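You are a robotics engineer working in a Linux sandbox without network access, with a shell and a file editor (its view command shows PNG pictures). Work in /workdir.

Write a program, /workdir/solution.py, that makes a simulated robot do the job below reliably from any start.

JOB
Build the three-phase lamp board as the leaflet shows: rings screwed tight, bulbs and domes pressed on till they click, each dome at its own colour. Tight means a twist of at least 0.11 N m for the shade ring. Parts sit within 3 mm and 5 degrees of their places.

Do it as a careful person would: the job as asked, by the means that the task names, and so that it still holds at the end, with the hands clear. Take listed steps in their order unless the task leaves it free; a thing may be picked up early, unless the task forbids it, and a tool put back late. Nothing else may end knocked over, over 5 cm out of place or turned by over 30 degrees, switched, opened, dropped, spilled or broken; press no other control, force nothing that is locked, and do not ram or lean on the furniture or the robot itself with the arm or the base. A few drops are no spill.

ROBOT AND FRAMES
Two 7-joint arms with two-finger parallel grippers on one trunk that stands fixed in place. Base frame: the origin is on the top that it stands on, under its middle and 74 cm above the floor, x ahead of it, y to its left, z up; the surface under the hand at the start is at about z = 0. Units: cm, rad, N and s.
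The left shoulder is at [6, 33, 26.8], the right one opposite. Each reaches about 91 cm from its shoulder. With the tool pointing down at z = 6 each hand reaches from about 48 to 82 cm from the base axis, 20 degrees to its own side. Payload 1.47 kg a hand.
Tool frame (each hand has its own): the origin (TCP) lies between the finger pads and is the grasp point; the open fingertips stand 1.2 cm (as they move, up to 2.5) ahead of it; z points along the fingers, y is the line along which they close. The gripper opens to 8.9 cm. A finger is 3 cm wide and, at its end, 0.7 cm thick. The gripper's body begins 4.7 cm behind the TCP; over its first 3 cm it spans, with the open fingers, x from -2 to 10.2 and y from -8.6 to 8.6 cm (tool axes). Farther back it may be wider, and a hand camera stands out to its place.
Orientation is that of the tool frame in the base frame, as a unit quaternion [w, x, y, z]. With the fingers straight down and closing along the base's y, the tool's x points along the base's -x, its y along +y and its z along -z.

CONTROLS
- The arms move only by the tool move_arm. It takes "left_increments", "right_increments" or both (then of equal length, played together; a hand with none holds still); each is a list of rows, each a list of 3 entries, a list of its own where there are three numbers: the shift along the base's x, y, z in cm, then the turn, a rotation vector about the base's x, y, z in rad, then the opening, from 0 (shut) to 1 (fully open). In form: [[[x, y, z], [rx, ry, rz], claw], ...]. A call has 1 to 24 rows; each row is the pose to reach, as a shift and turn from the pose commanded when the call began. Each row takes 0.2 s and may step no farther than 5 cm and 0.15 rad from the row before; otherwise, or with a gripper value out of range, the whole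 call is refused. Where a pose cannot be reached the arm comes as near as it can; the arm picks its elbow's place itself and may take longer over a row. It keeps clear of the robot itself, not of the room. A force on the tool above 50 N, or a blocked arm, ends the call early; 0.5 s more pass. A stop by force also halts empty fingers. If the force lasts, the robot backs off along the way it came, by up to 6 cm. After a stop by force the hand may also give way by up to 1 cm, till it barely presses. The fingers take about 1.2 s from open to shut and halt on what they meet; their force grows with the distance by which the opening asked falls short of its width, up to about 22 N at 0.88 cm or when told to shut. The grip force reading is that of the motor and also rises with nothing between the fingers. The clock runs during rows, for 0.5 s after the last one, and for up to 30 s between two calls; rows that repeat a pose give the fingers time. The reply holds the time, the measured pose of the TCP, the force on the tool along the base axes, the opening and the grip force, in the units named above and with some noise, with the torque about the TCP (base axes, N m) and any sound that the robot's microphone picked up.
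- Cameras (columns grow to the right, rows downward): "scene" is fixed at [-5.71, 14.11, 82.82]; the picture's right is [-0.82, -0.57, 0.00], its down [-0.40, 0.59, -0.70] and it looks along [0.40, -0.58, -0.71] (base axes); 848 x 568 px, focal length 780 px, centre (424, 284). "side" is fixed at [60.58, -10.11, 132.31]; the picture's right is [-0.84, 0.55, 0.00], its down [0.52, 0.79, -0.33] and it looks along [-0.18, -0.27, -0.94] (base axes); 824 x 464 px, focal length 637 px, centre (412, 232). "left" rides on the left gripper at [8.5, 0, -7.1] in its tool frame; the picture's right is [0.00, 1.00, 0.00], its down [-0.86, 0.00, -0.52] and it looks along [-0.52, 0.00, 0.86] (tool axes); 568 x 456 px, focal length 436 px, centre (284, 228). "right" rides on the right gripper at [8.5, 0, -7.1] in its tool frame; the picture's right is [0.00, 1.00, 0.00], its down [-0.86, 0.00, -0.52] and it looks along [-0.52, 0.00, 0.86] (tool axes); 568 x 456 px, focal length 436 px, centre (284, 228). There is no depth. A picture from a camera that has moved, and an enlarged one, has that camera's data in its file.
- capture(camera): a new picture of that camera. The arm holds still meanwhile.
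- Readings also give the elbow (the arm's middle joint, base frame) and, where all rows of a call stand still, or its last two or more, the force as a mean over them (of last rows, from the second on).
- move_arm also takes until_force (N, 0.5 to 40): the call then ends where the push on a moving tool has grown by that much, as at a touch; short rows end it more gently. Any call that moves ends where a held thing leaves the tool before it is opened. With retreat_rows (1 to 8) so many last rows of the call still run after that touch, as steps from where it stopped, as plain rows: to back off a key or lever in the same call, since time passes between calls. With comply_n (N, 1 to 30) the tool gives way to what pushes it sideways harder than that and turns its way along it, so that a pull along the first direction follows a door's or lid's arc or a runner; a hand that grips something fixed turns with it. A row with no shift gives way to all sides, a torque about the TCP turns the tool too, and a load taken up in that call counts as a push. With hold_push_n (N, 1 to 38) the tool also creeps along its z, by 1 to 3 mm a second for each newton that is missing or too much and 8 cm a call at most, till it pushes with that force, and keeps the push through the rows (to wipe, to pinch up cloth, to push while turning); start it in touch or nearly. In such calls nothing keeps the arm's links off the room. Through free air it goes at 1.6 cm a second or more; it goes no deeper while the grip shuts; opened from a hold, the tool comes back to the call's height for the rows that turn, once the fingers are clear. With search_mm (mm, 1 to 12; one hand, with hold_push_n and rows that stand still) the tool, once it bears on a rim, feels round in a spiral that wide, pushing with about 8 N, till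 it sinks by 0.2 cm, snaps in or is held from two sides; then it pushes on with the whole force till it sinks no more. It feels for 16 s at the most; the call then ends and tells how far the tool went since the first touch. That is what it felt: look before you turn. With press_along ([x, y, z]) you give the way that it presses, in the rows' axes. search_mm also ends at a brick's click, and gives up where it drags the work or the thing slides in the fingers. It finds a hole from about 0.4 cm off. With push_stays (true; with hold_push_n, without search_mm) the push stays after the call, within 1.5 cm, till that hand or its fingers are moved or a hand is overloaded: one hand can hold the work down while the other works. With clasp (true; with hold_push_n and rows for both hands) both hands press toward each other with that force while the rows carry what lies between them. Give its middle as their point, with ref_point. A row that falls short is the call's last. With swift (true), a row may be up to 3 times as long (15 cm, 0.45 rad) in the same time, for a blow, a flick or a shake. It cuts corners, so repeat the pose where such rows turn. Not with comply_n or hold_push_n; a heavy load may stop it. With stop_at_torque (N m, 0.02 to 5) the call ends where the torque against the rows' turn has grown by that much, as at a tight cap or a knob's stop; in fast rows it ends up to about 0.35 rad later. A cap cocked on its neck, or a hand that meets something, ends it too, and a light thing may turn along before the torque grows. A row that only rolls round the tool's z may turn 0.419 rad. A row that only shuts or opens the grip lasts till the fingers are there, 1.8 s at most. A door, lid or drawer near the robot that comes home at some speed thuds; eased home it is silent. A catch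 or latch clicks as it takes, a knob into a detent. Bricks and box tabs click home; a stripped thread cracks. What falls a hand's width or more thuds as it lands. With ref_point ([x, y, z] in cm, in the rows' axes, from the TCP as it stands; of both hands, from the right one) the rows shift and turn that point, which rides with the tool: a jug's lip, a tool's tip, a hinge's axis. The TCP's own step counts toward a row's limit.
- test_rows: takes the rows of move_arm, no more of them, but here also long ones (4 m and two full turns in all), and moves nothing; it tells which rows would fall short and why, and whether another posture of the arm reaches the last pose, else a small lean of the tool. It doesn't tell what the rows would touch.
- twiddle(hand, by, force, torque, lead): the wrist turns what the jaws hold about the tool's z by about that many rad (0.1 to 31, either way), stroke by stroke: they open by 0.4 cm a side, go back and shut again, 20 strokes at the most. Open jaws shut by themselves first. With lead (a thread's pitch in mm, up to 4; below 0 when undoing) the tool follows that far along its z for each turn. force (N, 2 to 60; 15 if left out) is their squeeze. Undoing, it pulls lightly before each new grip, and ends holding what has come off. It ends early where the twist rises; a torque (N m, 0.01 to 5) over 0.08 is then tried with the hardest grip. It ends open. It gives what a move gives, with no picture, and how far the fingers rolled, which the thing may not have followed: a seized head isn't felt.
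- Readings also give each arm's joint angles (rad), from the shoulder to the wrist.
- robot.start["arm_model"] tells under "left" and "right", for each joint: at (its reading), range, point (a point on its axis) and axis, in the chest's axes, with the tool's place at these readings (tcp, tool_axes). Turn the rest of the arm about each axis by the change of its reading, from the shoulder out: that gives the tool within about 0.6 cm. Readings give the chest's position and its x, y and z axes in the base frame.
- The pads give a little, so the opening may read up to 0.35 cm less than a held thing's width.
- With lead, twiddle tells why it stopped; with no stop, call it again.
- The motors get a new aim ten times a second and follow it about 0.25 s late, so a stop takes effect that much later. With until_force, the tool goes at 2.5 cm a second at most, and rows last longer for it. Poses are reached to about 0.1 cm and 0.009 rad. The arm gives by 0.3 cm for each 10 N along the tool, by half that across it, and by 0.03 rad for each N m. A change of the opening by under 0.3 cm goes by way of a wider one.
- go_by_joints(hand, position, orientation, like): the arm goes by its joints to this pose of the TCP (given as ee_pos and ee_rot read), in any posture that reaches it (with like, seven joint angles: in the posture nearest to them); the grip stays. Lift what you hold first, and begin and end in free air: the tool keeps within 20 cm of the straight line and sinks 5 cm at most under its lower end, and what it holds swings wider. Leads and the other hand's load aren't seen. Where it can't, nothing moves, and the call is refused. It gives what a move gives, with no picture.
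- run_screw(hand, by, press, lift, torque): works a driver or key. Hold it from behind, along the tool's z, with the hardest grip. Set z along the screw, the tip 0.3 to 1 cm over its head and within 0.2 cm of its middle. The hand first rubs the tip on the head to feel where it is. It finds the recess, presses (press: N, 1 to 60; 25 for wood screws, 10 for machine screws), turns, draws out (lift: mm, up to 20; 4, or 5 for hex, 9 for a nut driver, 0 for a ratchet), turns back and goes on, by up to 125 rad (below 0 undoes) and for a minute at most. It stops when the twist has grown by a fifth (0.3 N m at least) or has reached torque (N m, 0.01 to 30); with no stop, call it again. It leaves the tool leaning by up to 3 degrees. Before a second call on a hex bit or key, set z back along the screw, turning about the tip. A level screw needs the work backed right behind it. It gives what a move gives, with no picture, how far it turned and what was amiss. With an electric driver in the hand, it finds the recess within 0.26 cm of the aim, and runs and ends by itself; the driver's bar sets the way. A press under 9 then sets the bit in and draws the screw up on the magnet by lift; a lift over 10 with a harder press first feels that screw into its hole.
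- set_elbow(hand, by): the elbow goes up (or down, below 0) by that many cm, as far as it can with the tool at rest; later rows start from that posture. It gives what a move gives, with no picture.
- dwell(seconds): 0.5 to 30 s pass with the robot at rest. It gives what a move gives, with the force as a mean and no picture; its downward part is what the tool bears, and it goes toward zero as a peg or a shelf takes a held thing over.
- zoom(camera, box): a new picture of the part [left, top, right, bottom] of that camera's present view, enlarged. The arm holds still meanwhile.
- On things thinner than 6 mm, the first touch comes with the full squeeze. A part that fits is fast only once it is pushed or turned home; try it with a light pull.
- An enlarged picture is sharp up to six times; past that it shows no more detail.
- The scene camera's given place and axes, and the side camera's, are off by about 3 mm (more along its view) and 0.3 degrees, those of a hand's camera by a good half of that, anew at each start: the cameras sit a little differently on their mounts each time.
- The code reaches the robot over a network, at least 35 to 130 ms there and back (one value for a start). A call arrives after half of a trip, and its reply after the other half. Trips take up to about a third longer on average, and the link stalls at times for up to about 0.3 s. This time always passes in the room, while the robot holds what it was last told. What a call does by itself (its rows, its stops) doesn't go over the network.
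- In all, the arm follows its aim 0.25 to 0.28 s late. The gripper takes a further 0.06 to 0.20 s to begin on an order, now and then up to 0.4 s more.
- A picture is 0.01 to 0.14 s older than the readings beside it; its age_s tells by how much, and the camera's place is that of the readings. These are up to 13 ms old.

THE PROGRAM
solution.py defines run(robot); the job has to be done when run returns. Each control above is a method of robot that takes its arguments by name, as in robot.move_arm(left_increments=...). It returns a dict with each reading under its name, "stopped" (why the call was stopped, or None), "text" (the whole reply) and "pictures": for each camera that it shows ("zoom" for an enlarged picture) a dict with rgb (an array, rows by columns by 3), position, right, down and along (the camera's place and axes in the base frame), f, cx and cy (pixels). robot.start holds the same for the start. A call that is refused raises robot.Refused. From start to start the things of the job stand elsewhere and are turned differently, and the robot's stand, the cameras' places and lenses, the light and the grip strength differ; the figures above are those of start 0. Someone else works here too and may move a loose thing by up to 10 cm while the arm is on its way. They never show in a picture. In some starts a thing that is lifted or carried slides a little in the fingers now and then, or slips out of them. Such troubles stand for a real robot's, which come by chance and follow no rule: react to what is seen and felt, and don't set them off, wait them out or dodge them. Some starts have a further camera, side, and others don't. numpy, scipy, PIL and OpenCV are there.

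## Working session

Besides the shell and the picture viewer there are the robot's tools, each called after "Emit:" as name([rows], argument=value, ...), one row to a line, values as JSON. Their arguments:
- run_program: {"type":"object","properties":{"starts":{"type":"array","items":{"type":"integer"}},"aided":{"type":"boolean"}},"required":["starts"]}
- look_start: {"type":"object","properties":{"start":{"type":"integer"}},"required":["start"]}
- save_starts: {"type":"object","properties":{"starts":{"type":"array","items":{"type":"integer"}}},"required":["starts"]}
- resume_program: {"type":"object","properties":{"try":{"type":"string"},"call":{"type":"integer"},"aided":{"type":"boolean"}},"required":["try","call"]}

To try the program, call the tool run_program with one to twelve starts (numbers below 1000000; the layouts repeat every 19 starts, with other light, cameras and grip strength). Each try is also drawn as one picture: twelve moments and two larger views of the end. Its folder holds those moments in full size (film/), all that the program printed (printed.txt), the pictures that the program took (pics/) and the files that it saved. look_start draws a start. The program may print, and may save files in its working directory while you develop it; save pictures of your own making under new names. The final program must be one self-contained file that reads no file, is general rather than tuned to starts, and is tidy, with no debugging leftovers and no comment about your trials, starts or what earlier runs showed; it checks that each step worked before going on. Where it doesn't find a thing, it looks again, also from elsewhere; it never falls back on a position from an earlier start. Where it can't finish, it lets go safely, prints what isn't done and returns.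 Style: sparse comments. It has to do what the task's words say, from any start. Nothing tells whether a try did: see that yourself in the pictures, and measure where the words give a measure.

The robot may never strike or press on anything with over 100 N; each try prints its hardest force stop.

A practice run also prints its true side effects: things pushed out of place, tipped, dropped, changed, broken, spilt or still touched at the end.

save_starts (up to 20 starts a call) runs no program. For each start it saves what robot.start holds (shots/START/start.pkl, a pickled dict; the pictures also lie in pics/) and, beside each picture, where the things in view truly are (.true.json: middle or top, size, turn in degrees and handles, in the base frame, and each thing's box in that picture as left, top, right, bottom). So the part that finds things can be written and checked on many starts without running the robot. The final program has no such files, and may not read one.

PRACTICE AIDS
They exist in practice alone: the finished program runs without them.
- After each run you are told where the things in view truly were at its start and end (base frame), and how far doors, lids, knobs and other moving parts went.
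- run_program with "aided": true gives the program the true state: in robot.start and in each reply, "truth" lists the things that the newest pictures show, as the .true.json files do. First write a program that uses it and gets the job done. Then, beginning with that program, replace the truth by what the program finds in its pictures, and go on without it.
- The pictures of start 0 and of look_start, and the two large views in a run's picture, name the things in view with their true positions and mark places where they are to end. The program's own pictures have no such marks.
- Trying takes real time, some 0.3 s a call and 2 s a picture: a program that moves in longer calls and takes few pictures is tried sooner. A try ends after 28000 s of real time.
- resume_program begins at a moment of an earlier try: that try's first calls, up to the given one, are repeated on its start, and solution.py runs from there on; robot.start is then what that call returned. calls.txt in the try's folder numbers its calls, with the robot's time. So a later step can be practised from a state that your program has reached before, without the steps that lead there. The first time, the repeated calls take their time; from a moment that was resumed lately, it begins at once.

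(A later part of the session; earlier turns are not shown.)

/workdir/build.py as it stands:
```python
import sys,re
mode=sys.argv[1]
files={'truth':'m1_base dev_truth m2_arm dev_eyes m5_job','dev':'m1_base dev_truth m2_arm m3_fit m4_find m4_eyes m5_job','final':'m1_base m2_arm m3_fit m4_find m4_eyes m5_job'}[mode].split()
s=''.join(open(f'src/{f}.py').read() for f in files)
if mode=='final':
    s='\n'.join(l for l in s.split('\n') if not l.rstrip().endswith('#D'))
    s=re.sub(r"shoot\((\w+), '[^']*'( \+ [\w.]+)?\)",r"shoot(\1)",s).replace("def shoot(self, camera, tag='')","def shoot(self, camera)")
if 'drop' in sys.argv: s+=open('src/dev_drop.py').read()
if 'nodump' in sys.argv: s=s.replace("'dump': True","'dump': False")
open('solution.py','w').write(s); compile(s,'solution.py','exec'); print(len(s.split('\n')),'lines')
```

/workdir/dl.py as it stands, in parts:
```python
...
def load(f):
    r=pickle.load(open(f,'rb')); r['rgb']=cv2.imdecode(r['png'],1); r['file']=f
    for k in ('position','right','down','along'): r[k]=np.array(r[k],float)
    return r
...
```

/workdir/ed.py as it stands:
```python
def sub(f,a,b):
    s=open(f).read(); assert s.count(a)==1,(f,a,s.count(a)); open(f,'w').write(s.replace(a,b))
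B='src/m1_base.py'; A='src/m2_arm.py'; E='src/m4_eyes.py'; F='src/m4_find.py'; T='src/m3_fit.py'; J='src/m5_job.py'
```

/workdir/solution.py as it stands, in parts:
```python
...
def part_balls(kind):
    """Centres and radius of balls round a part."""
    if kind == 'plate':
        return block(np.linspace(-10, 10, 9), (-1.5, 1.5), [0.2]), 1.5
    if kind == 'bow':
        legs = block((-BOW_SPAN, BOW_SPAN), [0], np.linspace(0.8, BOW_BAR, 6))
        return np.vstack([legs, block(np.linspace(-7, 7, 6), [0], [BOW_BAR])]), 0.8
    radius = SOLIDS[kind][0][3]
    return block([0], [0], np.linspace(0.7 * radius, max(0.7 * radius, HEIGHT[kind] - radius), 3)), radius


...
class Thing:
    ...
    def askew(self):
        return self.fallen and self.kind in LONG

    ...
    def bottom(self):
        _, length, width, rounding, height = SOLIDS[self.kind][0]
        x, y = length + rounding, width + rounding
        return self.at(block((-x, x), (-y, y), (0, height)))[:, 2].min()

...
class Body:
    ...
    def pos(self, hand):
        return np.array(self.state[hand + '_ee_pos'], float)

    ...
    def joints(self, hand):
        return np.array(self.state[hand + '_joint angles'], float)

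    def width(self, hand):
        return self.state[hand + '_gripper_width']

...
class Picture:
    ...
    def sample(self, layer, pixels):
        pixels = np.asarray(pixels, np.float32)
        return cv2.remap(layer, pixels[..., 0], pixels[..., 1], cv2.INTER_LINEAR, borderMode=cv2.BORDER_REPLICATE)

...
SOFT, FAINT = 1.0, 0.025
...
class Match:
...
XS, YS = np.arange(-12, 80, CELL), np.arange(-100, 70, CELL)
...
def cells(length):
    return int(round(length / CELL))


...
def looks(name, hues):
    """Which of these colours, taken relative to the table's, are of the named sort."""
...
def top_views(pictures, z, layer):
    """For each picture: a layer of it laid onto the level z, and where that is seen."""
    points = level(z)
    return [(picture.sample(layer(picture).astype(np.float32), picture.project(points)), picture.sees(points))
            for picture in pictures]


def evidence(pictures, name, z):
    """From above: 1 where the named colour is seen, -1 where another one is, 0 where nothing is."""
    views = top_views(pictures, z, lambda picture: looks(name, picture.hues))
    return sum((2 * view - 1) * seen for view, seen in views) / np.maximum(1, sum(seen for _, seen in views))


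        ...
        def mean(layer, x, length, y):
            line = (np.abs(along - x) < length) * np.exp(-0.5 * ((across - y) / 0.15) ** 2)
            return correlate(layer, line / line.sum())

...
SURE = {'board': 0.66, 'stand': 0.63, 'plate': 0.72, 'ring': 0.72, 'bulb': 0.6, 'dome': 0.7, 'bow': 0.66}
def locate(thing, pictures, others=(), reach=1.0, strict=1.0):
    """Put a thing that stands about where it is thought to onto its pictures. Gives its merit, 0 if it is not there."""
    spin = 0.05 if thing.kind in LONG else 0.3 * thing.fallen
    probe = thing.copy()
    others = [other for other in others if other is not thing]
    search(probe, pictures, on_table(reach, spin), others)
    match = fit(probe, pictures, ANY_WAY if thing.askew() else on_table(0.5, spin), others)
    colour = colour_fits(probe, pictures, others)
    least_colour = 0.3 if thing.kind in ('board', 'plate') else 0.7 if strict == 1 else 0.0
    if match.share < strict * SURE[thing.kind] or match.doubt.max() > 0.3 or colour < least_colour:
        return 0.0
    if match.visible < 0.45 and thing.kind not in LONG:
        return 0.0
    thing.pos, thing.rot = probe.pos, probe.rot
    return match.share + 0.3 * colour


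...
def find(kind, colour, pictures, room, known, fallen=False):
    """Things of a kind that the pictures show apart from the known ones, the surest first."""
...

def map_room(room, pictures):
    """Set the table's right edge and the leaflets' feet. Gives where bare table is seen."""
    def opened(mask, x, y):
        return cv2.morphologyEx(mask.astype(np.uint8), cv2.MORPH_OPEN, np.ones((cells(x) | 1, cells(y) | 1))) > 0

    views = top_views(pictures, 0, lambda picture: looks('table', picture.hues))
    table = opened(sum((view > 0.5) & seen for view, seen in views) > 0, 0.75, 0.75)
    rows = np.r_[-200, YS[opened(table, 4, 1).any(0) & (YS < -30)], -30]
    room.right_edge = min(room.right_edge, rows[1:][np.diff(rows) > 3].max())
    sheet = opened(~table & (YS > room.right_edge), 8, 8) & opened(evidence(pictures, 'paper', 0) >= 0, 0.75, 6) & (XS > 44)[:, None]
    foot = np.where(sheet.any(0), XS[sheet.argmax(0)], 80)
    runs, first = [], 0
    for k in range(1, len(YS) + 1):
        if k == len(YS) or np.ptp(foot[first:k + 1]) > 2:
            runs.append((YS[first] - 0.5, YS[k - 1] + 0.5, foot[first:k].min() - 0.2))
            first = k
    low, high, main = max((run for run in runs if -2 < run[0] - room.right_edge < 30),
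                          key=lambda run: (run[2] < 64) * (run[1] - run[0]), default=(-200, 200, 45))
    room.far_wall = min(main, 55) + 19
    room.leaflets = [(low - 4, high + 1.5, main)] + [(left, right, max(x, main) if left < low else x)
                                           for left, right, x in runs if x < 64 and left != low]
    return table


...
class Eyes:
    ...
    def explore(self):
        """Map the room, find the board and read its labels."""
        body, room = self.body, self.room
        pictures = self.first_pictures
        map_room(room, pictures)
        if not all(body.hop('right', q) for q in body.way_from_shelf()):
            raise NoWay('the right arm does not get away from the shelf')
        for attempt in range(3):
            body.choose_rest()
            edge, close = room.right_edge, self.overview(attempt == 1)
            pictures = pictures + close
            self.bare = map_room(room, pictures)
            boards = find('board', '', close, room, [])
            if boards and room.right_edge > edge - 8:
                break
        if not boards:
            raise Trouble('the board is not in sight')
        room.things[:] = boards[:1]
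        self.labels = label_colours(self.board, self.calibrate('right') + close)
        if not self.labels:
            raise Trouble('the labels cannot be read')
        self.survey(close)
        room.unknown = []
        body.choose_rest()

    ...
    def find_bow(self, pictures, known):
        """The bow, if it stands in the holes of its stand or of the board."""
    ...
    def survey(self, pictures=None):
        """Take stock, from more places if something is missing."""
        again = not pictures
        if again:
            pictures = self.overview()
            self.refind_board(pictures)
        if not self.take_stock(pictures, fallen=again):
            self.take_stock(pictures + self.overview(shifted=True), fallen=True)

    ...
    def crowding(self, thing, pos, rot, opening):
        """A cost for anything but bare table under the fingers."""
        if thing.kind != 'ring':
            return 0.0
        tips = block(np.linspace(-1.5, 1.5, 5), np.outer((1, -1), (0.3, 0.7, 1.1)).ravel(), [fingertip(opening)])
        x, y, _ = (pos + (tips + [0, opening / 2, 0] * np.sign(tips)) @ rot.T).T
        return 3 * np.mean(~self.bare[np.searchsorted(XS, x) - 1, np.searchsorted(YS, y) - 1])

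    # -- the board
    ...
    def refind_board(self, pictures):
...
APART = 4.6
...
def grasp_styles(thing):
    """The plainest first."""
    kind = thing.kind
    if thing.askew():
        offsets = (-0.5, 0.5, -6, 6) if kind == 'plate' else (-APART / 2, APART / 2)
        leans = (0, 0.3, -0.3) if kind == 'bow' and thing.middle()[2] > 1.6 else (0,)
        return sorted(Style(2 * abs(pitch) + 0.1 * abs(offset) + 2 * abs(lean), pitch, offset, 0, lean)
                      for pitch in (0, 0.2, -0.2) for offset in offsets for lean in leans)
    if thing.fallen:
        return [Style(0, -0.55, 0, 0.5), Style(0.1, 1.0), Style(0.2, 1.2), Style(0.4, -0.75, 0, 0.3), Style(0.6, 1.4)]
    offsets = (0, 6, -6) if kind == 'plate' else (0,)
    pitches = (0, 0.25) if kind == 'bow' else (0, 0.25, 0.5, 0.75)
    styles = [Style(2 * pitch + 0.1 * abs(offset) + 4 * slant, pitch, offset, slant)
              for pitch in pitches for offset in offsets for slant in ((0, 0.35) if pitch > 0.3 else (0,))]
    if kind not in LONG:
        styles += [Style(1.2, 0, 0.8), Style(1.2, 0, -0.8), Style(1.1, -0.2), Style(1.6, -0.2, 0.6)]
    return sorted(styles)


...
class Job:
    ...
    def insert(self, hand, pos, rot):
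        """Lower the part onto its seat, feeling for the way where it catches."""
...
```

```bash
cd /workdir && cat src/m3_fit.py
```

```text
# ---------------------------------------------------------------- shapes and their fit to pictures

def disc(radius, z, x=0.0, count=32):
    angles = headings(count)
    return np.c_[x + radius * np.cos(angles), radius * np.sin(angles), np.full(count, z)]


def lathe(profile, x=0.0, count=32):
    return np.vstack([disc(radius, z, x, count) for radius, z in profile])


def rod(radius, half_length):
    """A round piece of the bow's bar."""
    ring = np.roll(disc(radius, 0, count=16), 1, 1)
    return np.vstack([ring + (x, 0, BOW_BAR) for x in (-half_length, half_length)])


@dataclass(eq=False)
class Edge:
    """The outline of a convex piece. Tone: lighter (1) or darker (-1) inside than outside."""
    points: np.ndarray
    tone: int = 0
    weight: float = 1.0
    window: tuple = None


def bore(radius, low, high, x=0.0, tone=0):
    """A hole that is looked through: each rim counts where the other one lets it be seen."""
    return [Edge(disc(radius, z, x), tone, window=(x, far, radius)) for z, far in ((low, high), (high, low))]


def faces(points):
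    return np.unique(ConvexHull(points).equations.round(5), axis=0)


LABEL_Y = -3.9
GLASS = [(0.72, 1.4), (1.05, 2.2), (1.05, 3.95), (0.52, 4.65)]
DOME = [(1.7, 0), (1.7, 4.5), (1.57, 4.9), (1.3, 5.25), (0.9, 5.55), (0.3, 5.72)]
BAR = [Edge(rod(0.7, 4.5), -1), Edge(rod(0.3, 8.8))]
EDGES = {
    'board': [Edge(block((-11.5, 11.5), (-4.8, 4.8), [BOARD_TOP]))]
    + [Edge(block((x - 1.7, x + 1.7), (LABEL_Y - 0.65, LABEL_Y + 0.65), [BOARD_TOP + 0.03])) for x in HOLDERS]
    + [Edge(disc(0.75, HOLDER_TOP, x), -1, 1.5) for x in HOLDERS]
    + [Edge(disc(1.22, HOLDER_TOP, x)) for x in HOLDERS]
    + [Edge(disc(0.31, BOARD_TOP, x), -1) for x in (-BOW_SPAN, BOW_SPAN)],
    'plate': [Edge(block((-11.2, 11.2), (-2.8, 2.8), (0, 0.4)))]
    + [edge for x in HOLDERS for edge in bore(1.45, 0, 0.4, x)]
    + [edge for x in (-BOW_SPAN, BOW_SPAN) for edge in bore(0.45, 0, 0.4, x)],
    'ring': [Edge(disc(1.97, 1.2)), Edge(disc(1.47, 1.2))],
    'held ring': [Edge(lathe([(1.97, 0), (1.97, 1.2)]), -1)] + bore(1.47, 0, 1.2, tone=1),
    'bulb': [Edge(lathe(GLASS), 1), Edge(disc(1.05, 3.95), 1, 0.5)],
    'shaded bulb': [Edge(lathe(GLASS)), Edge(lathe([(0.7, 0), (0.7, 1.6)]))],
    'dome': [Edge(lathe(DOME))],
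    'stand': [Edge(block((-11.5, 11.5), (-2.5, 2.5), (0, 3.6)))],
    'sleeve': BAR,
    'bow': BAR + [Edge(lathe([(0.3, 0), (0.3, 10.6)], x, 16)) for x in (-BOW_SPAN, BOW_SPAN)],
}
# What hides other things, as convex pieces.
BULK = {kind: [faces(piece) for piece in pieces] for kind, pieces in {
    'board': [block((-11.4, 11.4), (-4.7, 4.7), (0, 3.9))] + [lathe([(1.45, 4), (1.15, 6.85)], x, 12) for x in HOLDERS],
    'plate': [block((-11.25, 11.25), (y, 2.85 * np.sign(y)), (0, 0.4)) for y in (-1, 1)]
    + [block(xs, (-1, 1), (0, 0.4)) for xs in ((-11.25, -7), (-5, -1), (1, 5), (7, 11.25))],
    'ring': [lathe([(2.1, 0), (2.1, 1.2)], 0, 12)],
    'bulb': [lathe([(0.8, 0), (1.15, 2.0), (1.15, 4.0), (0.5, 4.75)], 0, 12)],
    'dome': [lathe([(1.8, 0), (1.8, 4.6), (0.8, 5.8)], 0, 12)],
    'stand': [block((-11.4, 11.4), (-2.4, 2.4), (0, 3.5))],
    'bow': [rod(0.8, 4.6), rod(0.4, 10)]
    + [lathe([(0.4, 0), (0.4, BOW_BAR)], x, 8) for x in (-BOW_SPAN, BOW_SPAN)],
}.items()}
# What a part hides of itself.
CORE = {'board': BULK['board'], 'bulb': [faces(lathe(GLASS, 0, 12) * [0.93, 0.93, 1])],
        'bow': [faces(rod(0.62, 4.3))], 'sleeve': [faces(rod(0.62, 4.3))]}


def finger_pieces(width):
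    half, tip = width / 2, fingertip(width)
    pieces = [np.vstack([block((-1.6, 1.6), (half - 0.1, half + 0.9), [tip + 0.1]),
                         block((-1.6, 1.6), (half - 0.1, half + 1.6), (tip - 1.4, tip - 8))]),
              block((-2.1, 2.1), (half + 0.2, half + 3.6), (tip - 3.4, tip - 8))]
    return [piece * [1, side, 1] for piece in pieces for side in (1, -1)]


def behind(eye, points, pieces):
    """Which points a convex piece hides from the eye."""
    hidden = np.zeros(len(points), bool)
    for planes in pieces:
        near, far = planes[:, :3] @ eye + planes[:, 3], points @ planes[:, :3].T + planes[:, 3]
        with np.errstate(divide='ignore', invalid='ignore'):
            crossing = near / (near - far)
        enter = np.where(far < near, crossing, 0).max(1)
        leave = np.where(far >= near, crossing, 1).min(1)
        hidden |= np.maximum(enter, 0) < np.minimum(leave, 1)
    return hidden


class Picture:
    """A picture with its camera. `mount` is the camera's error: a shift and a turn in its own axes."""

    def __init__(self, data, mount=None):
        self.rgb = np.asarray(data['rgb'])
        self.size = np.array(self.rgb.shape[1::-1])
        self.f, self.centre = data['f'], np.array([data['cx'], data['cy']]) - 0.5
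        axes = Rotation.from_matrix(np.transpose([data['right'], data['down'], data['along']])).as_matrix()
        self.given = np.array(data['position'], float), axes
        self.mount = np.zeros(6) if mount is None else mount
        self.smooth = cv2.GaussianBlur(self.rgb.astype(np.float32), (0, 0), 0.7)
        self.covers = []
        self.blind = np.zeros(self.rgb.shape[:2], np.uint8)
        logs = np.log(cv2.GaussianBlur(self.smooth, (0, 0), 0.7) + 8)
        self.hues = logs[..., [1, 0, 2]] - logs[..., [1]] * np.float32([0, 1, 1])

    def blind_to(self, balls):
        """Leave out the parts of the picture that show these balls."""
        (pos, rot), centres, radii = self.pose(), balls[:, :3], balls[:, 3]
        u, v = np.meshgrid(*[np.arange(3.5, size + 4, 8) for size in self.size])
        rays = unit(np.dstack([u - self.centre[0], v - self.centre[1], np.full(u.shape, self.f)])) @ rot.T
        reach = norm(centres - pos)
        hit = (rays @ (centres - pos).T > np.sqrt(np.maximum(reach ** 2 - radii ** 2, 0)))[..., reach > radii].any(-1)
        self.blind = np.kron(hit, np.ones((8, 8), np.uint8))

    def pose(self):
        pos, rot = self.given
        return pos + rot @ self.mount[:3], rot @ turn(self.mount[3:])

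    def project(self, points):
        pos, rot = self.pose()
        local = (points - pos) @ rot
        return self.centre + self.f * local[..., :2] / np.maximum(local[..., 2:], 0.5)

    def sample(self, layer, pixels):
        pixels = np.asarray(pixels, np.float32)
        return cv2.remap(layer, pixels[..., 0], pixels[..., 1], cv2.INTER_LINEAR, borderMode=cv2.BORDER_REPLICATE)

    def sees(self, points, things=()):
        pos, rot = self.pose()
        pixels = self.project(points)
        seen = ((pixels > 3) & (pixels < self.size - 4)).all(-1) & ((points - pos) @ rot[:, 2] > 2)
        seen[seen] = self.blind[tuple(pixels[seen].astype(int).T[::-1])] == 0
        for place, pieces in self.covers + [(thing, BULK[thing.kind]) for thing in things]:
            seen[seen] = ~behind(place.local(pos), place.local(points[seen]), pieces)
        return seen

    def pull(self, points, normals):
        """How a point's picture moves along its normal as the point moves."""
        pos, rot = self.pose()
        local = (points - pos) @ rot
        slant = (normals * local[:, :2]).sum(1) / local[:, 2]
        return np.c_[normals, -slant] @ rot.T * (self.f / local[:, 2:])


SOFT, FAINT = 1.0, 0.025


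class Outline:
    """Points along the visible edges of a thing in a picture."""

    def __init__(self, picture, thing, others=(), step=3.0):
        self.picture, self.thing = picture, thing
        eye = thing.local(picture.pose()[0])
        model = thing.kind
        if model == 'bulb' and (thing.held or norm(eye) < 21 or thing.fallen):
            model = 'shaded bulb'
        if model == 'ring' and thing.held:
            model = 'held ring'
        rows = []
        for edge in EDGES[model]:
            local, normals = self.trace(edge.points, step)
            keep = np.ones(len(local), bool)
            if edge.window:
                x, z, radius = edge.window
                crossing = eye + (local - eye) * (z - eye[2]) / (local[:, 2:] - eye[2])
                keep = np.hypot(crossing[:, 0] - x, crossing[:, 1]) < radius
            rows.append(np.c_[local, normals, np.tile([edge.tone, edge.weight], (len(local), 1))][keep])
        self.all = len(rows := np.vstack(rows))
        rows = rows[~behind(eye, rows[:, :3], CORE.get(thing.kind, []))]
        rows = rows[picture.sees(thing.at(rows[:, :3]), [other for other in others if other is not thing])]
        self.local, self.normals, self.tone, self.weight = rows[:, :3], rows[:, 3:5], rows[:, 5], rows[:, 6]

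    def trace(self, corners, step):
        pos, rot = self.picture.pose()
        depth = (self.thing.at(corners) - pos) @ rot[:, 2]
        if depth.min() < 1:
            return np.zeros((0, 3)), np.zeros((0, 2))
        pixels = self.picture.project(self.thing.at(corners))
        first = cv2.convexHull(pixels.astype(np.float32), returnPoints=False)[:, 0]
        last = np.roll(first, -1)
        sides = pixels[last] - pixels[first]
        ends = np.cumsum(norm(sides))
        marks = np.arange(min(step, ends[-1]) / 2, ends[-1], step)
        k = np.searchsorted(ends, marks)
        share = 1 - (ends[k] - marks) / norm(sides)[k]
        share = share * depth[first[k]] / (share * depth[first[k]] + (1 - share) * depth[last[k]])
        local = corners[first[k]] + share[:, None] * (corners[last[k]] - corners[first[k]])
        return local, unit(sides[k] @ [[0, -1], [1, 0]])

    def contrast(self, slope, level):
        """Edge strength from the colours' slope along the outward normal; none if the tone is wrong."""
        light = slope.mean(-1)
        strength = np.sqrt(light ** 2 + 3 * slope.var(-1)) / (level + 25)
        return np.where(light * self.tone[:, None] > 0, 0, strength)

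    def offsets(self, reach):
        """How far along its normal each point's edge lies, and how sure that is (0 to 1)."""
        along = np.arange(-int(reach) - 7, int(reach) + 8.0)
        pixels = self.picture.project(self.thing.at(self.local))[:, None] + along[:, None] * self.normals[:, None]
        sideways = (self.normals @ [[0, 1], [-1, 0]])[:, None]
        profile = sum(self.picture.sample(self.picture.smooth, pixels + shift * sideways) for shift in (-1, 0, 1)) / 3
        level = ndimage.uniform_filter1d(profile.mean(-1), 9, axis=1)[:, 1:-1]
        slope = (profile[:, 2:] - profile[:, :-2]) / 2
        strength = self.contrast(slope - SOFT * ndimage.gaussian_filter1d(slope, 3.5, axis=1), level)
        raw = strength * (level + 25)
        left, middle, right = raw[:, :-2], raw[:, 1:-1], raw[:, 2:]
        place = along[2:-2] + 0.5 * (right - left) / np.maximum(2 * middle - left - right, 1e-6)
        sure = np.clip(strength[:, 1:-1] / FAINT, 0, 1) ** 2 * ((middle > left) & (middle >= right))
        sure *= np.abs(along[2:-2]) <= reach + 1
        merit = np.sqrt(strength[:, 1:-1]) * sure * np.exp(-0.5 * (along[2:-2] / (0.6 * reach)) ** 2)
        best = np.arange(len(merit)), merit.argmax(1)
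        return np.where(sure[best] > 0, place[best], 0), sure[best]

    def offsets_to(self, guide):
        gone = self.picture.project(guide.at(self.local)) - self.picture.project(self.thing.at(self.local))
        return (gone * self.normals).sum(1), np.ones(len(gone))

    def agreement(self, shifts):
        """For each set of shifts of the points, the sum of the edge strengths that they come to lie on."""
        picture = self.picture
        blurred = cv2.GaussianBlur(picture.smooth, (0, 0), 1.0)
        soft = cv2.GaussianBlur(picture.smooth, (0, 0), 3.5)
        pixels = picture.project(self.thing.at(self.local)[:, None] + shifts)
        inner, outer = (picture.sample(blurred - SOFT * soft, pixels + side * self.normals[:, None]) for side in (-1.2, 1.2))
        strength = self.contrast((outer - inner) / 2.4, picture.sample(soft, pixels).mean(-1))
        return self.weight @ np.tanh(strength / FAINT)


@dataclass
class Match:
    """Share of the visible outline that lies on edges, share visible at best, and doubt along each freedom."""
    share: float
    visible: float
    doubt: np.ndarray


def on_table(shift, spin=0.0):
    """Freedoms (shift and turn, each as large as its likely error) of a thing that stands."""
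    return np.diag([shift, shift, 0, 0, 0, spin])[[0, 1, 5] if spin else [0, 1]]


def displace(thing, motion, pivot):
    thing.pos = pivot + motion[:3] + turn(motion[3:]) @ (thing.pos - pivot)
    thing.rot = turn(motion[3:]) @ thing.rot


def search(thing, pictures, freedoms, others=(), pivot=None):
    """Move the thing to where, on a grid over its freedoms, its outline best meets edges."""
    pivot = thing.middle() if pivot is None else pivot
    outlines = [Outline(picture, thing, others, 4.0) for picture in pictures]
    total = sum(len(outline.local) for outline in outlines)
    outlines = [Outline(picture, thing, others, max(4.0, total / 50)) for picture in pictures]
    outlines = [outline for outline in outlines if len(outline.local)]
    if not outlines:
        return
    motions, spans = [], []
    for outline in outlines:
        points = thing.at(outline.local)
        motions.append(freedoms[:, :3] + np.cross(freedoms[:, 3:], (points - pivot)[:, None]))
        spans.append(np.abs(np.einsum('nkj,nj->nk', motions[-1], outline.picture.pull(points, outline.normals))))
    counts = np.ceil(np.percentile(np.vstack(spans), 90, axis=0) / 2.2).astype(int).clip(0, 24)
    while np.prod(2 * counts + 1) > 9000:
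        counts[counts.argmax()] -= 1
    grid = np.stack(np.meshgrid(*[np.arange(-n, n + 1) / max(n, 1) for n in counts]), -1).reshape(-1, len(counts))
    merit = sum(outline.agreement(grid @ motion) for outline, motion in zip(outlines, motions))
    displace(thing, grid[np.argmax(merit * (1 - 0.06 * (grid ** 2).sum(1)))] @ freedoms, pivot)


MOUNT_DOUBT = np.array([0.2, 0.2, 0.3, 0.004, 0.004, 0.004])


def fit(thing, pictures, freedoms, others=(), pivot=None, mount=None, reaches=(3, 2, 2), guides=None):
    """Least squares on the edges. With `mount`, the error of the pictures' camera is found as well."""
    pivot = np.array(thing.middle() if pivot is None else pivot)
    count = len(freedoms)
    gone = np.r_[np.zeros(count), [] if mount is None else mount / MOUNT_DOUBT]
    for reach in reaches:
        outlines = [Outline(picture, thing, others) for picture in pictures]
        outlines = [outline for outline in outlines if len(outline.local)]
        if not outlines:
            return Match(0.0, 0.0, np.ones(count))
        rows = []
        for outline in outlines:
            points = thing.at(outline.local)
            pull = outline.picture.pull(points, outline.normals)
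            jac = np.c_[pull, np.cross(points - pivot, pull)] @ freedoms.T
            if mount is not None:
                pos, rot = outline.picture.pose()
                jac = np.c_[jac, -np.c_[pull @ rot, np.cross(points - pos, pull) @ rot] * MOUNT_DOUBT]
            found = outline.offsets(reach) if guides is None else outline.offsets_to(guides[outline.picture])
            rows.append(np.c_[(*found, outline.weight, jac)])
        rows = np.vstack(rows)
        offset, sure, weight, jac = rows[:, 0], rows[:, 1], rows[:, 2], rows[:, 3:]
        step = np.zeros(len(gone))
        for scale in np.linspace(0.6, 0.25, 5) * reach:
            trust = 0.3 * sure * weight / (1 + ((offset - jac @ step) / scale) ** 2) ** 2
            information = jac.T @ (jac * trust[:, None]) + np.eye(len(gone))
            step = np.linalg.solve(information, jac.T @ (trust * offset) - gone)
        gone += step
        displace(thing, step[:count] @ freedoms, pivot)
        pivot += step[:count] @ freedoms[:, :3]
        if mount is not None:
            mount += step[count:] * MOUNT_DOUBT
    on_edge = sure * (np.abs(offset - jac @ step) < 1.5)
    visible = max(len(outline.local) / outline.all for outline in outlines)
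    return Match(on_edge.mean(), visible, np.sqrt(np.diag(np.linalg.inv(information)))[:count])
```

```bash
cd /workdir && cat > /tmp/p1.py <<'EOF'
import sys; sys.path.insert(0,'/workdir')
from ed import *
sub(F,"""    if match.share < strict * SURE[thing.kind] or match.doubt.max() > 0.3 or colour < least_colour:
""","""    most_doubt = 0.7 if thing.askew() else 0.3
    if match.share < strict * SURE[thing.kind] or match.doubt.max() > most_doubt or colour < least_colour:
""")
EOF
python3 /tmp/p1.py && python3 build.py final && awk 'length>120{print FILENAME":"NR": "length": "$0}' solution.py; grep -n -E "\b(log|DEV|versus|feel|dump)\b" solution.py | head; python3 -m pyflakes solution.py 2>&1 | head
```

```text
2139 lines
solution.py:168: 121:         """The shelf to the right: all below and above its open bay, a beam, cartons, a post; and how far to reach in."""
solution.py:831: 125:         inner, outer = (picture.sample(blurred - SOFT * soft, pixels + side * self.normals[:, None]) for side in (-1.2, 1.2))
solution.py:1202: 133:     sheet = opened(~table & (YS > room.right_edge), 8, 8) & opened(evidence(pictures, 'paper', 0) >= 0, 0.75, 6) & (XS > 44)[:, None]
solution.py:1398: 122:             found = self.find_bow(pictures, known) if kind == 'bow' else find(kind, colour, pictures, room, known, fallen)
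solution.py:1427: 121:         """True if the last picture shows a loose thing where it is thought to be. All of them tell what it stands on."""
solution.py:1534: 124:             plans = body.plans(helper, poses, body.width(helper), costs=6 * np.abs(slants - slant), other=body.joints(hand))
710:        logs = np.log(cv2.GaussianBlur(self.smooth, (0, 0), 0.7) + 8)
python3.13: No module named pyflakes
```

```bash
cd /workdir && grep -H -E "TROUBLE|FAILED|MISSING|refused|NoWay|EXCEPTION|grasp|DROPPED|RECOVERED|grip |stock plate|stock bow" runs/039_start6/log.txt | cut -c1-230 | head -60
```

```text
runs/039_start6/log.txt:[33 58s]   stock plate [ 15.87 -14.11   1.2 ] yaw 73.0 tilt 0.0 | err [-0.03 -0.01  0.  ] yaw -107.0 tilt 0
runs/039_start6/log.txt:[33 58s]   stock bow [ 34.74 -36.48   0.45] yaw 2.9 tilt 0.0 | err [-0.06  0.02  0.  ] yaw 3.0 tilt 0
runs/039_start6/log.txt:[33 58s]   grasp plate [ 15.87 -14.11   1.2 ] left 2.2 Style(cost=0.6000000000000001, pitch=0, offset=-6, slant=0, lean=0.0) 7.2 [0. 0. 1.] [ 1.3  -0.03 -0.    2.31  0.    0.85 -0.57]
runs/039_start6/log.txt:[61 109s]     grip [ 0.02 -0.03  0.02] F=[0.1, -0.2, 0.2] Mz=0.01 w=5.61 z=2.93
runs/039_start6/log.txt:[68 118s] DROPPED plate 0.26
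runs/039_start6/log.txt:[68 118s] TROUBLE test drop
runs/039_start6/log.txt:[106 173s]   stock plate [ 22.61 -13.05   0.6 ] yaw 74.2 tilt 14.3 | err [ 0.06  0.03 -0.01] yaw -106.0 tilt 12
runs/039_start6/log.txt:[106 173s]   stock bow [ 34.73 -36.48   0.45] yaw 2.8 tilt 0.0 | err [-0.07  0.02 -0.  ] yaw 3.0 tilt 0
runs/039_start6/log.txt:[106 173s]   grasp plate [ 22.61 -13.05   0.6 ] right -0.3 Style(cost=1.0, pitch=0.2, offset=-6, slant=0, lean=0) 6.5 [0. 0. 1.] [ 0.16 -0.9   0.66  2.82  0.38  1.3   2.28]
runs/039_start6/log.txt:[121 201s] TROUBLE the fingers met something beside the plate
runs/039_start6/log.txt:[155 252s]   stock plate [ 22.62 -13.07   0.61] yaw 74.4 tilt 13.2 | err [0.06 0.02 0.01] yaw -105.0 tilt 12
runs/039_start6/log.txt:[155 252s]   stock bow [ 34.73 -36.48   0.45] yaw 2.7 tilt 0.0 | err [-0.07  0.02  0.  ] yaw 3.0 tilt 0
runs/039_start6/log.txt:[155 252s]   grasp plate [ 22.62 -13.07   0.61] right -0.2 Style(cost=1.0, pitch=0.2, offset=-6, slant=0, lean=0) 6.5 [0. 0. 1.] [ 0.16 -0.9   0.66  2.82  0.38  1.29  2.28]
runs/039_start6/log.txt:[169 280s] TROUBLE the fingers met something beside the plate
runs/039_start6/log.txt:[203 332s]   stock plate [ 22.63 -13.06   0.67] yaw 74.4 tilt 14.4 | err [0.08 0.02 0.06] yaw -105.0 tilt 12
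runs/039_start6/log.txt:[203 332s]   stock bow [ 34.79 -36.55   0.45] yaw 3.9 tilt 0.0 | err [-0.01 -0.05  0.  ] yaw 3.0 tilt 0
runs/039_start6/log.txt:[203 332s]   grasp plate [ 22.63 -13.06   0.67] right -0.2 Style(cost=1.0, pitch=0.2, offset=-6, slant=0, lean=0) 6.5 [0. 0. 1.] [ 0.16 -0.9   0.66  2.82  0.38  1.29  2.27]
runs/039_start6/log.txt:[216 359s] TROUBLE the fingers met something beside the plate
runs/039_start6/log.txt:[250 410s]   stock plate [ 22.65 -13.08   0.66] yaw 74.4 tilt 14.4 | err [0.1  0.01 0.06] yaw -105.0 tilt 12
runs/039_start6/log.txt:[250 410s]   stock bow [ 34.79 -36.55   0.45] yaw 3.8 tilt 0.0 | err [-0.01 -0.05  0.  ] yaw 3.0 tilt 0
runs/039_start6/log.txt:[250 410s]   grasp plate [ 22.65 -13.08   0.66] right -0.3 Style(cost=1.0, pitch=0.2, offset=-6, slant=0, lean=0) 6.5 [0. 0. 1.] [ 0.16 -0.9   0.66  2.82  0.38  1.29  2.27]
runs/039_start6/log.txt:[263 437s] TROUBLE the fingers met something beside the plate
runs/039_start6/log.txt:[297 490s]   stock plate [ 22.62 -13.09   0.59] yaw 74.4 tilt 13.5 | err [ 0.07 -0.   -0.02] yaw -105.0 tilt 12
runs/039_start6/log.txt:[297 490s]   stock bow [ 34.74 -36.48   0.45] yaw 2.7 tilt 0.0 | err [-0.06  0.02  0.  ] yaw 3.0 tilt 0
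runs/039_start6/log.txt:[297 490s]   grasp plate [ 22.62 -13.09   0.59] right -0.3 Style(cost=1.0, pitch=0.2, offset=-6, slant=0, lean=0) 6.5 [0. 0. 1.] [ 0.16 -0.9   0.66  2.82  0.38  1.29  2.28]
runs/039_start6/log.txt:[311 516s] TROUBLE the fingers met something beside the plate
runs/039_start6/log.txt:[345 569s]   stock plate [ 22.75 -13.18   0.1 ] yaw 75.3 tilt 3.5 | err [0.04 0.03 0.1 ] yaw -104.0 tilt 0
runs/039_start6/log.txt:[345 569s]   stock bow [ 34.73 -36.47   0.45] yaw 2.8 tilt 0.0 | err [-0.07  0.03  0.  ] yaw 3.0 tilt 0
runs/039_start6/log.txt:[345 569s]   grasp plate [ 22.75 -13.18   0.1 ] right -0.5 Style(cost=1.0, pitch=0.2, offset=-6, slant=0, lean=0) 6.3 [0. 0. 1.] [ 0.16 -0.89  0.66  2.82  0.38  1.29  2.26]
runs/039_start6/log.txt:[360 596s] TROUBLE the fingers met something beside the plate
runs/039_start6/log.txt:[394 650s]   stock plate [ 22.77 -13.18   0.2 ] yaw 75.3 tilt 5.0 | err [0.05 0.02 0.19] yaw -104.0 tilt 0
runs/039_start6/log.txt:[394 650s]   stock bow [ 34.75 -36.56   0.45] yaw 4.0 tilt 0.0 | err [-0.05 -0.06  0.  ] yaw 3.0 tilt 0
runs/039_start6/log.txt:[394 650s]   grasp plate [ 22.77 -13.18   0.2 ] right -0.5 Style(cost=1.0, pitch=0.2, offset=-6, slant=0, lean=0) 6.3 [0. 0. 1.] [ 0.16 -0.9   0.66  2.82  0.38  1.29  2.26]
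runs/039_start6/log.txt:[407 677s]   grasp plate [ 22.74 -13.2   -0.06] right -0.0 Style(cost=1.0, pitch=0.2, offset=-6, slant=0, lean=0) 6.3 [0. 0. 1.] [ 0.16 -0.9   0.66  2.82  0.39  1.29  2.25]
runs/039_start6/log.txt:[415 687s] TROUBLE the fingers met something beside the plate
runs/039_start6/log.txt:[415 687s]   grasp bow [ 34.75 -36.56   0.45] right 2.2 Style(cost=0.0, pitch=0, offset=0, slant=0, lean=0.0) 3.4 [0. 0. 1.] [-1.14 -0.95  0.72  2.47  0.57  1.5   2.36]
runs/039_start6/log.txt:[426 701s]     grip [ 0.03 -0.08  0.02] F=[-0.1, 0.0, -0.7] Mz=0.02 w=1.41 z=13.57
runs/039_start6/log.txt:[433 711s] DROPPED bow 0.6
runs/039_start6/log.txt:[433 711s] TROUBLE test drop
runs/039_start6/log.txt:[453 736s]   board FAILED [0.65 0.97 1.   0.05] board [ 32.28 -16.74   0.  ] yaw -91.4 tilt 0.0 | err [-1.12  0.46 -0.  ] yaw -87.0 tilt 0 BIGERR
runs/039_start6/log.txt:[468 762s]   stock plate [ 22.89 -13.23   0.27] yaw 75.9 tilt 5.4 | err [ 0.07 -0.02  0.27] yaw -104.0 tilt 0
runs/039_start6/log.txt:[518 850s]   stock MISSING  bow 1
runs/039_start6/log.txt:[574 959s]   stock plate [ 22.88 -13.21   0.15] yaw 75.9 tilt 4.5 | err [ 0.06 -0.01  0.15] yaw -104.0 tilt 0
runs/039_start6/log.txt:[647 1133s]   stock bow [ 40.24 -36.62   9.51] yaw 10.4 tilt 138.1 | err [-0.05  0.18  0.33] yaw 12.0 tilt 136 BIGERR
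runs/039_start6/log.txt:[647 1133s] TROUBLE the bow cannot be reached
runs/039_start6/log.txt:[679 1187s]   stock plate [ 22.9  -13.21   0.24] yaw 75.9 tilt 5.2 | err [ 0.08 -0.01  0.24] yaw -104.0 tilt 0
runs/039_start6/log.txt:[714 1258s]   stock bow [ 40.26 -36.78   9.1 ] yaw 12.2 tilt 137.7 | err [-0.02  0.07 -0.04] yaw 12.0 tilt 136
runs/039_start6/log.txt:[714 1258s] TROUBLE the bow cannot be reached
runs/039_start6/log.txt:[746 1310s]   stock plate [ 22.89 -13.2    0.15] yaw 75.9 tilt 4.9 | err [0.07 0.   0.15] yaw -104.0 tilt 0
runs/039_start6/log.txt:[810 1427s]   stock MISSING  bow 1
runs/039_start6/log.txt:[865 1534s]   stock plate [ 22.91 -13.22   0.23] yaw 75.9 tilt 5.2 | err [ 0.09 -0.01  0.23] yaw -104.0 tilt 0
runs/039_start6/log.txt:[932 1691s]   stock MISSING  bow 1
runs/039_start6/log.txt:[932 1691s] TROUBLE the bow cannot be reached
runs/039_start6/log.txt:[964 1744s]   stock plate [ 22.88 -13.22   0.15] yaw 75.9 tilt 4.5 | err [ 0.06 -0.01  0.15] yaw -104.0 tilt 0
runs/039_start6/log.txt:[1000 1816s]   stock bow [ 40.33 -37.93   8.07] yaw 11.3 tilt 129.6 | err [ 0.03 -0.48 -0.45] yaw 12.0 tilt 136 BIGERR
runs/039_start6/log.txt:[1000 1816s] TROUBLE the bow cannot be reached
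runs/039_start6/log.txt:[1032 1866s]   stock plate [ 22.89 -13.23   0.22] yaw 75.9 tilt 5.1 | err [ 0.08 -0.03  0.22] yaw -104.0 tilt 0
runs/039_start6/log.txt:[1067 1936s]   stock bow [ 40.29 -37.06   9.18] yaw 11.9 tilt 136.2 | err [ 0.02 -0.1   0.14] yaw 12.0 tilt 136
runs/039_start6/log.txt:[1067 1936s]   grasp bow [ 40.29 -37.06   9.18] left -0.1 Style(cost=0.22999999999999998, pitch=0, offset=2.3, slant=0, lean=0) 2.0999999999999996 [0. 0. 1.] [ 1.06  1.14 -0.    0.46 -0.    1.54  1.26]
runs/039_start6/log.txt:[1088 1968s] TROUBLE the bow cannot be reached
```

```bash
cd /workdir && cat t49.py; python3 - <<'EOF'
import json,glob
f=sorted(glob.glob('shots/6/pics/*scene.true.json')+glob.glob('shots/6/*scene.true.json'))
print(f)
d=json.load(open(f[0]))
for t in (d if isinstance(d,list) else d.get('things',d)):
    print({k:v for k,v in t.items() if k not in('box',)})
EOF
python3 t49.py 039 p2 p6 p4 p8
```

```text
from t45 import *
def shot(run,kind,tag='view',after=None):
    L=open(run+'/log.txt').read().split('\n'); k=[n for n,l in enumerate(L) if 'DROPPED '+kind in l][-1]
    call=int([l for l in L[k:] if 'TROUBLE' in l][1].split()[0][1:])
    fs=[f for f in sorted(glob.glob(run+'/d*.pkl')) if pickle.load(open(f,'rb'))['call']<=call][-9:]
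    t=truth_of(fs,kind); best=None
    for f in fs:
        d=load(f); p=Picture(d); u=p.project(np.array(t['centre'])); s=norm(u-[284,228])+300*abs(d['along'][2]+1)
        if best is None or s<best[0]: best=s,d,u
    _,d,u=best; x,y=np.clip(u-[200,170],0,[568-400,456-340]).astype(int)
    im=np.ascontiguousarray(np.clip(d['rgb'][y:y+340,x:x+400,::-1]*1.2,0,255).astype(np.uint8)); cv2.putText(im,f'{run[-8:]} {kind} {t["tilt"]}',(4,16),0,0.55,(0,255,255),1); return im
if __name__=='__main__':
    ims=[shot(f'runs/{sys.argv[1]}_start{a[1:]}',{'p':'plate','b':'bow'}[a[0]]) for a in sys.argv[2:]]
    while len(ims)%3: ims.append(0*ims[0])
    cv2.imwrite('v/a.png',np.vstack([np.hstack(ims[k:k+3]) for k in range(0,len(ims),3)]))
['shots/6/pics/000_scene.true.json']
{'name': 'lamp board', 'centre': [32.3, -16.8, 3.5], 'size': [23.0, 9.6, 7.0], 'yaw': -91.0, 'tilt': 0, 'foot_top_z': [0.0, 7.0]}
{'name': 'front plate', 'centre': [15.9, -14.1, 1.4], 'size': [22.4, 5.6, 0.4], 'yaw': -107.0, 'tilt': 0, 'foot_top_z': [1.2, 1.6]}
{'name': 'guard bow', 'centre': [34.8, -36.5, 6.6], 'size': [20.2, 1.4, 12.3], 'yaw': 3.0, 'tilt': 0, 'foot_top_z': [0.4, 12.7]}
{'name': 'shade ring', 'centre': [12.8, 6.0, 0.6], 'size': [4.0, 4.0, 1.2], 'yaw': -120.0, 'tilt': 0, 'foot_top_z': [0.0, 1.2]}
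{'name': 'push-in bulb', 'centre': [44.1, -6.8, 2.3], 'size': [2.1, 2.1, 4.6], 'yaw': -32.0, 'tilt': 0, 'foot_top_z': [0.0, 4.7]}
{'name': 'red lamp dome', 'centre': [23.0, 10.1, 2.9], 'size': [3.4, 3.4, 5.7], 'yaw': -92.0, 'tilt': 0, 'foot_top_z': [0.0, 5.7]}
{'name': 'shade ring', 'centre': [31.8, 5.2, 0.6], 'size': [4.0, 4.0, 1.2], 'yaw': 38.0, 'tilt': 0, 'foot_top_z': [0.0, 1.2]}
{'name': 'push-in bulb', 'centre': [44.9, -13.6, 2.3], 'size': [2.1, 2.1, 4.6], 'yaw': 150.0, 'tilt': 0, 'foot_top_z': [0.0, 4.7]}
{'name': 'yellow lamp dome', 'centre': [33.9, 12.1, 2.9], 'size': [3.4, 3.4, 5.7], 'yaw': -4.0, 'tilt': 0, 'foot_top_z': [0.0, 5.7]}
{'name': 'shade ring', 'centre': [43.5, 2.8, 0.6], 'size': [4.0, 4.0, 1.2], 'yaw': -68.0, 'tilt': 0, 'foot_top_z': [0.0, 1.2]}
{'name': 'push-in bulb', 'centre': [41.1, -18.3, 2.7], 'size': [2.1, 2.1, 4.6], 'yaw': -89.0, 'tilt': 0, 'foot_top_z': [0.4, 5.1]}
{'name': 'blue lamp dome', 'centre': [8.1, 15.3, 2.9], 'size': [3.4, 3.4, 5.7], 'yaw': -104.0, 'tilt': 0, 'foot_top_z': [0.0, 5.7]}
{'name': 'fan regulator', 'centre': [40.0, 29.3, 2.0], 'size': [5.6, 5.4, 4.0], 'yaw': -90.0, 'tilt': 0, 'foot_top_z': [0.0, 4.0]}
{'name': 'fuse holder', 'centre': [30.5, 22.0, 0.9], 'size': [2.7, 5.8, 1.7], 'yaw': -87.0, 'tilt': 0, 'foot_top_z': [0.0, 1.7]}
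{'name': 'lamp board leaflet', 'centre': [58.4, -13.6, 13.3], 'size': [42.0, 19.3, 26.5], 'yaw': -91.0, 'tilt': 0, 'foot_top_z': [0.0, 26.5]}
{'name': 'guard stand', 'centre': [34.8, -36.5, 1.8], 'size': [23.0, 5.0, 3.6], 'yaw': 3.0, 'tilt': 0, 'foot_top_z': [0.0, 3.6]}
```

View /workdir/v/a.png

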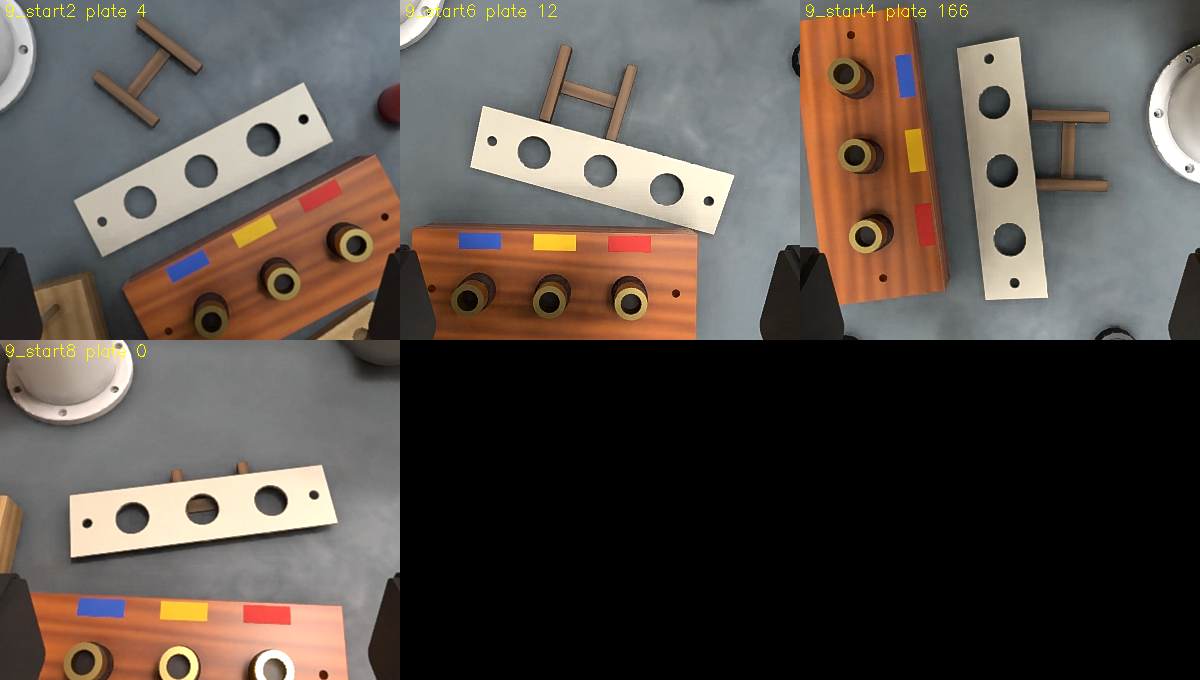

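```bash
cd /workdir && cat > /tmp/p2.py <<'EOF'
import sys; sys.path.insert(0,'/workdir')
from ed import *
sub(B,'''"""The shelf to the right: all below and above its open bay, a beam, cartons, a post; and how far to reach in."""''',
 '''"""The shelf to the right: all below and above its bay, a beam, cartons, a post; and how far to reach in."""''')
sub(T,'''        inner, outer = (picture.sample(blurred - SOFT * soft, pixels + side * self.normals[:, None]) for side in (-1.2, 1.2))
''','''        inner, outer = (picture.sample(blurred - soft, pixels + side * self.normals[:, None]) for side in (-1.2, 1.2))
''')
sub(T,'SOFT, FAINT = 1.0, 0.025','FAINT = 0.025')
sub(T,'slope - SOFT * ndimage','slope - ndimage')
sub(F,'''def map_room(room, pictures):
    """Set the table's right edge and the leaflets' feet. Gives where bare table is seen."""
    def opened(mask, x, y):
        return cv2.morphologyEx(mask.astype(np.uint8), cv2.MORPH_OPEN, np.ones((cells(x) | 1, cells(y) | 1))) > 0

    views = top_views(pictures, 0, lambda picture: looks('table', picture.hues))
    table = opened(sum((view > 0.5) & seen for view, seen in views) > 0, 0.75, 0.75)
''','''def opened(mask, x, y):
    return cv2.morphologyEx(mask.astype(np.uint8), cv2.MORPH_OPEN, np.ones((cells(x) | 1, cells(y) | 1))) > 0


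def bare_table(pictures):
    views = top_views(pictures, 0, lambda picture: looks('table', picture.hues))
    return opened(sum((view > 0.5) & seen for view, seen in views) > 0, 0.75, 0.75)


def map_room(room, pictures):
    """Set the table's right edge and the leaflets' feet."""
    table = bare_table(pictures)
''')
sub(F,'''    sheet = opened(~table & (YS > room.right_edge), 8, 8) & opened(evidence(pictures, 'paper', 0) >= 0, 0.75, 6) & (XS > 44)[:, None]
''','''    paper = opened(evidence(pictures, 'paper', 0) >= 0, 0.75, 6)
    sheet = opened(~table & (YS > room.right_edge), 8, 8) & paper & (XS > 44)[:, None]
''')
sub(F,'''    room.leaflets = [(low - 4, high + 1.5, main)] + [(left, right, max(x, main) if left < low else x)
                                           for left, right, x in runs if x < 64 and left != low]
    return table
''','''    others = [(left, right, max(x, main) if left < low else x) for left, right, x in runs if x < 64 and left != low]
    room.leaflets = [(low - 4, high + 1.5, main)] + others
''')
sub(E,'''            self.bare = map_room(room, pictures)
''','''            map_room(room, pictures)
''')
sub(E,'''        self.survey(close)
''','''        self.bare = bare_table(pictures)
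        self.survey(close)
''')
sub(E,'''            self.refind_board(pictures)
        if not self.take_stock''','''            self.refind_board(pictures)
            self.bare = bare_table(pictures)
        if not self.take_stock''')
sub(E,'''            found = self.find_bow(pictures, known) if kind == 'bow' else find(kind, colour, pictures, room, known, fallen)
''','''            if kind == 'bow':
                found = self.find_bow(pictures, known)
            else:
                found = find(kind, colour, pictures, room, known, fallen)
''')
sub(E,'''"""True if the last picture shows a loose thing where it is thought to be. All of them tell what it stands on."""''',
 '''"""True if the last picture shows a loose thing where it is thought to be. All tell what it stands on."""''')
sub(E,'''            plans = body.plans(helper, poses, body.width(helper), costs=6 * np.abs(slants - slant), other=body.joints(hand))
''','''            costs = 6 * np.abs(slants - slant)
            plans = body.plans(helper, poses, body.width(helper), costs=costs, other=body.joints(hand))
''')
sub(E,'''        if thing.kind != 'ring':
            return 0.0
''','''        if thing.kind != 'ring' and not (thing.kind == 'plate' and thing.bottom() < 0.9):
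            return 0.0
''')
sub(E,'''        return 3 * np.mean(~self.bare[np.searchsorted(XS, x) - 1, np.searchsorted(YS, y) - 1])
''','''        covered = np.mean(~self.bare[np.searchsorted(XS, x) - 1, np.searchsorted(YS, y) - 1])
        return 3 * covered if thing.kind == 'ring' else min(3.0, 15 * covered)
''')
sub(J,'''        offsets = (-0.5, 0.5, -6, 6) if kind == 'plate' else (-APART / 2, APART / 2)
''','''        offsets = np.outer((-1, 1), (0.5, 3, 6, 8.5) if kind == 'plate' else APART / 2).ravel()
''')
sub(J,'''    offsets = (0, 6, -6) if kind == 'plate' else (0,)
''','''    offsets = (0,) if kind != 'plate' else (0, 6, -6) if thing.pos[2] else (0, 3, -3, 6, -6, 8.5, -8.5)
''')
EOF
python3 /tmp/p2.py && python3 build.py final && awk 'length>120{print FILENAME":"NR": "length": "$0}' solution.py; grep -n "map_room\|SOFT" *.py | grep -v solution | head -5; cat th.py; cat t25.py | head -30
```

```text
2151 lines
t13.py:27:    tb=map_room(room,pics)
t13.py:34:        tb=map_room(room,pics)
t15.py:6:    j.eyes.bare=map_room(j.room,j.eyes.first_pictures); j.room.unknown=[]
t20.py:7:    tb=map_room(room,pics)
t29.py:8:    r,room,b,e=mk(i); r.start['pictures'].pop('side',None); e=Eyes(b,room); map_room(room,e.first_pictures); t0=time.time()
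# replay of dumped pictures with the state they were taken in
from t13 import *
def job_for(run):
    i=int(run.rstrip('/').split('start')[1])%19
    r=Rb(); r.start=pickle.load(open(f'shots/{i}/start.pkl','rb')); return Job(r)
def replay(j,f,prime=True):
    d=load(f); setstate(j.body,d); DEV['truth']=d['truth']
    for c,m in (d['mounts'] or {}).items(): j.eyes.mounts[c]=m.copy()
    if prime and d['camera'] not in j.eyes.greys:
        for g in sorted(glob.glob(os.path.dirname(f)+'/d*.pkl')):
            if g>=f or len(j.eyes.greys.get(d['camera'],[]))>=9: break
            e=pickle.load(open(g,'rb'))
            if e['camera']==d['camera']: e=load(g); setstate(j.body,e); j.eyes.develop(e['camera'],e)
        setstate(j.body,d)
    th=[Thing(k,p.copy(),r.copy(),c,False,h) for k,p,r,c,h in d['things']]
    for t in th[1:]: t.fitted=not t.held and t.pos[2]>1.4 and norm((t.pos-th[0].pos)[:2])<7
    j.room.things[:]=[t for t in th if not t.held]
    for h in HANDS: j.body.part[h]=j.body.hold[h]=j.body.load[h]=None
    for t in th:
        if t.held: j.body.attach(min(HANDS,key=lambda h:norm(j.body.pos(h)-t.pos)),t)
    p=j.eyes.develop(d['camera'],d); p.r=d
    return p
import tf
def log(*w): print(*w)
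tf.log=log
from th import *
def prep(run,k=-1):
    j=job_for(run); f=sorted(glob.glob(run+'/d*.pkl'))[k]; replay(j,f)
    l=[x for x in open(run+'/log.txt') if '  room ' in x][-1].split('room ')[1].split(' ',2)
    j.room.right_edge,j.room.far_wall,j.room.leaflets=float(l[0]),float(l[1]),eval(l[2]); j.room.unknown=[]
    j.body.choose_rest(); j.eyes.bare=np.ones((len(XS),len(YS)),bool); j.eyes.calibrated=set(HANDS)
    return j
if __name__=='__main__':
  for run,kind,place in (('runs/027_start11','dome',6.),('runs/027_start16','ring',6.)):
    j=prep(run); b=j.body
    thing=[t for t in j.room.all(kind) if not t.fitted][0]; seat=j.seat(kind,place); print(versus(thing))
    for opening,need in ((GRIP[kind][1],1),(GRIP[kind][0]+.7,.3)):
      for cost,pitch,offset,slant in grasp_styles(kind):
        hold=grasp(kind,pitch,offset,0); poses=spun(thing,hold)
        ways=[UP-slant*unit(rot[:,2]*[1,1,0]) for _,rot in poses]
        print(need,pitch,offset,slant,[(h,len(b.plans(h,poses,opening,CARRY*np.array(ways),skip=[thing],need=need)),len(j.seat_plans(h,seat,hold,need)[0])) for h in HANDS])
```

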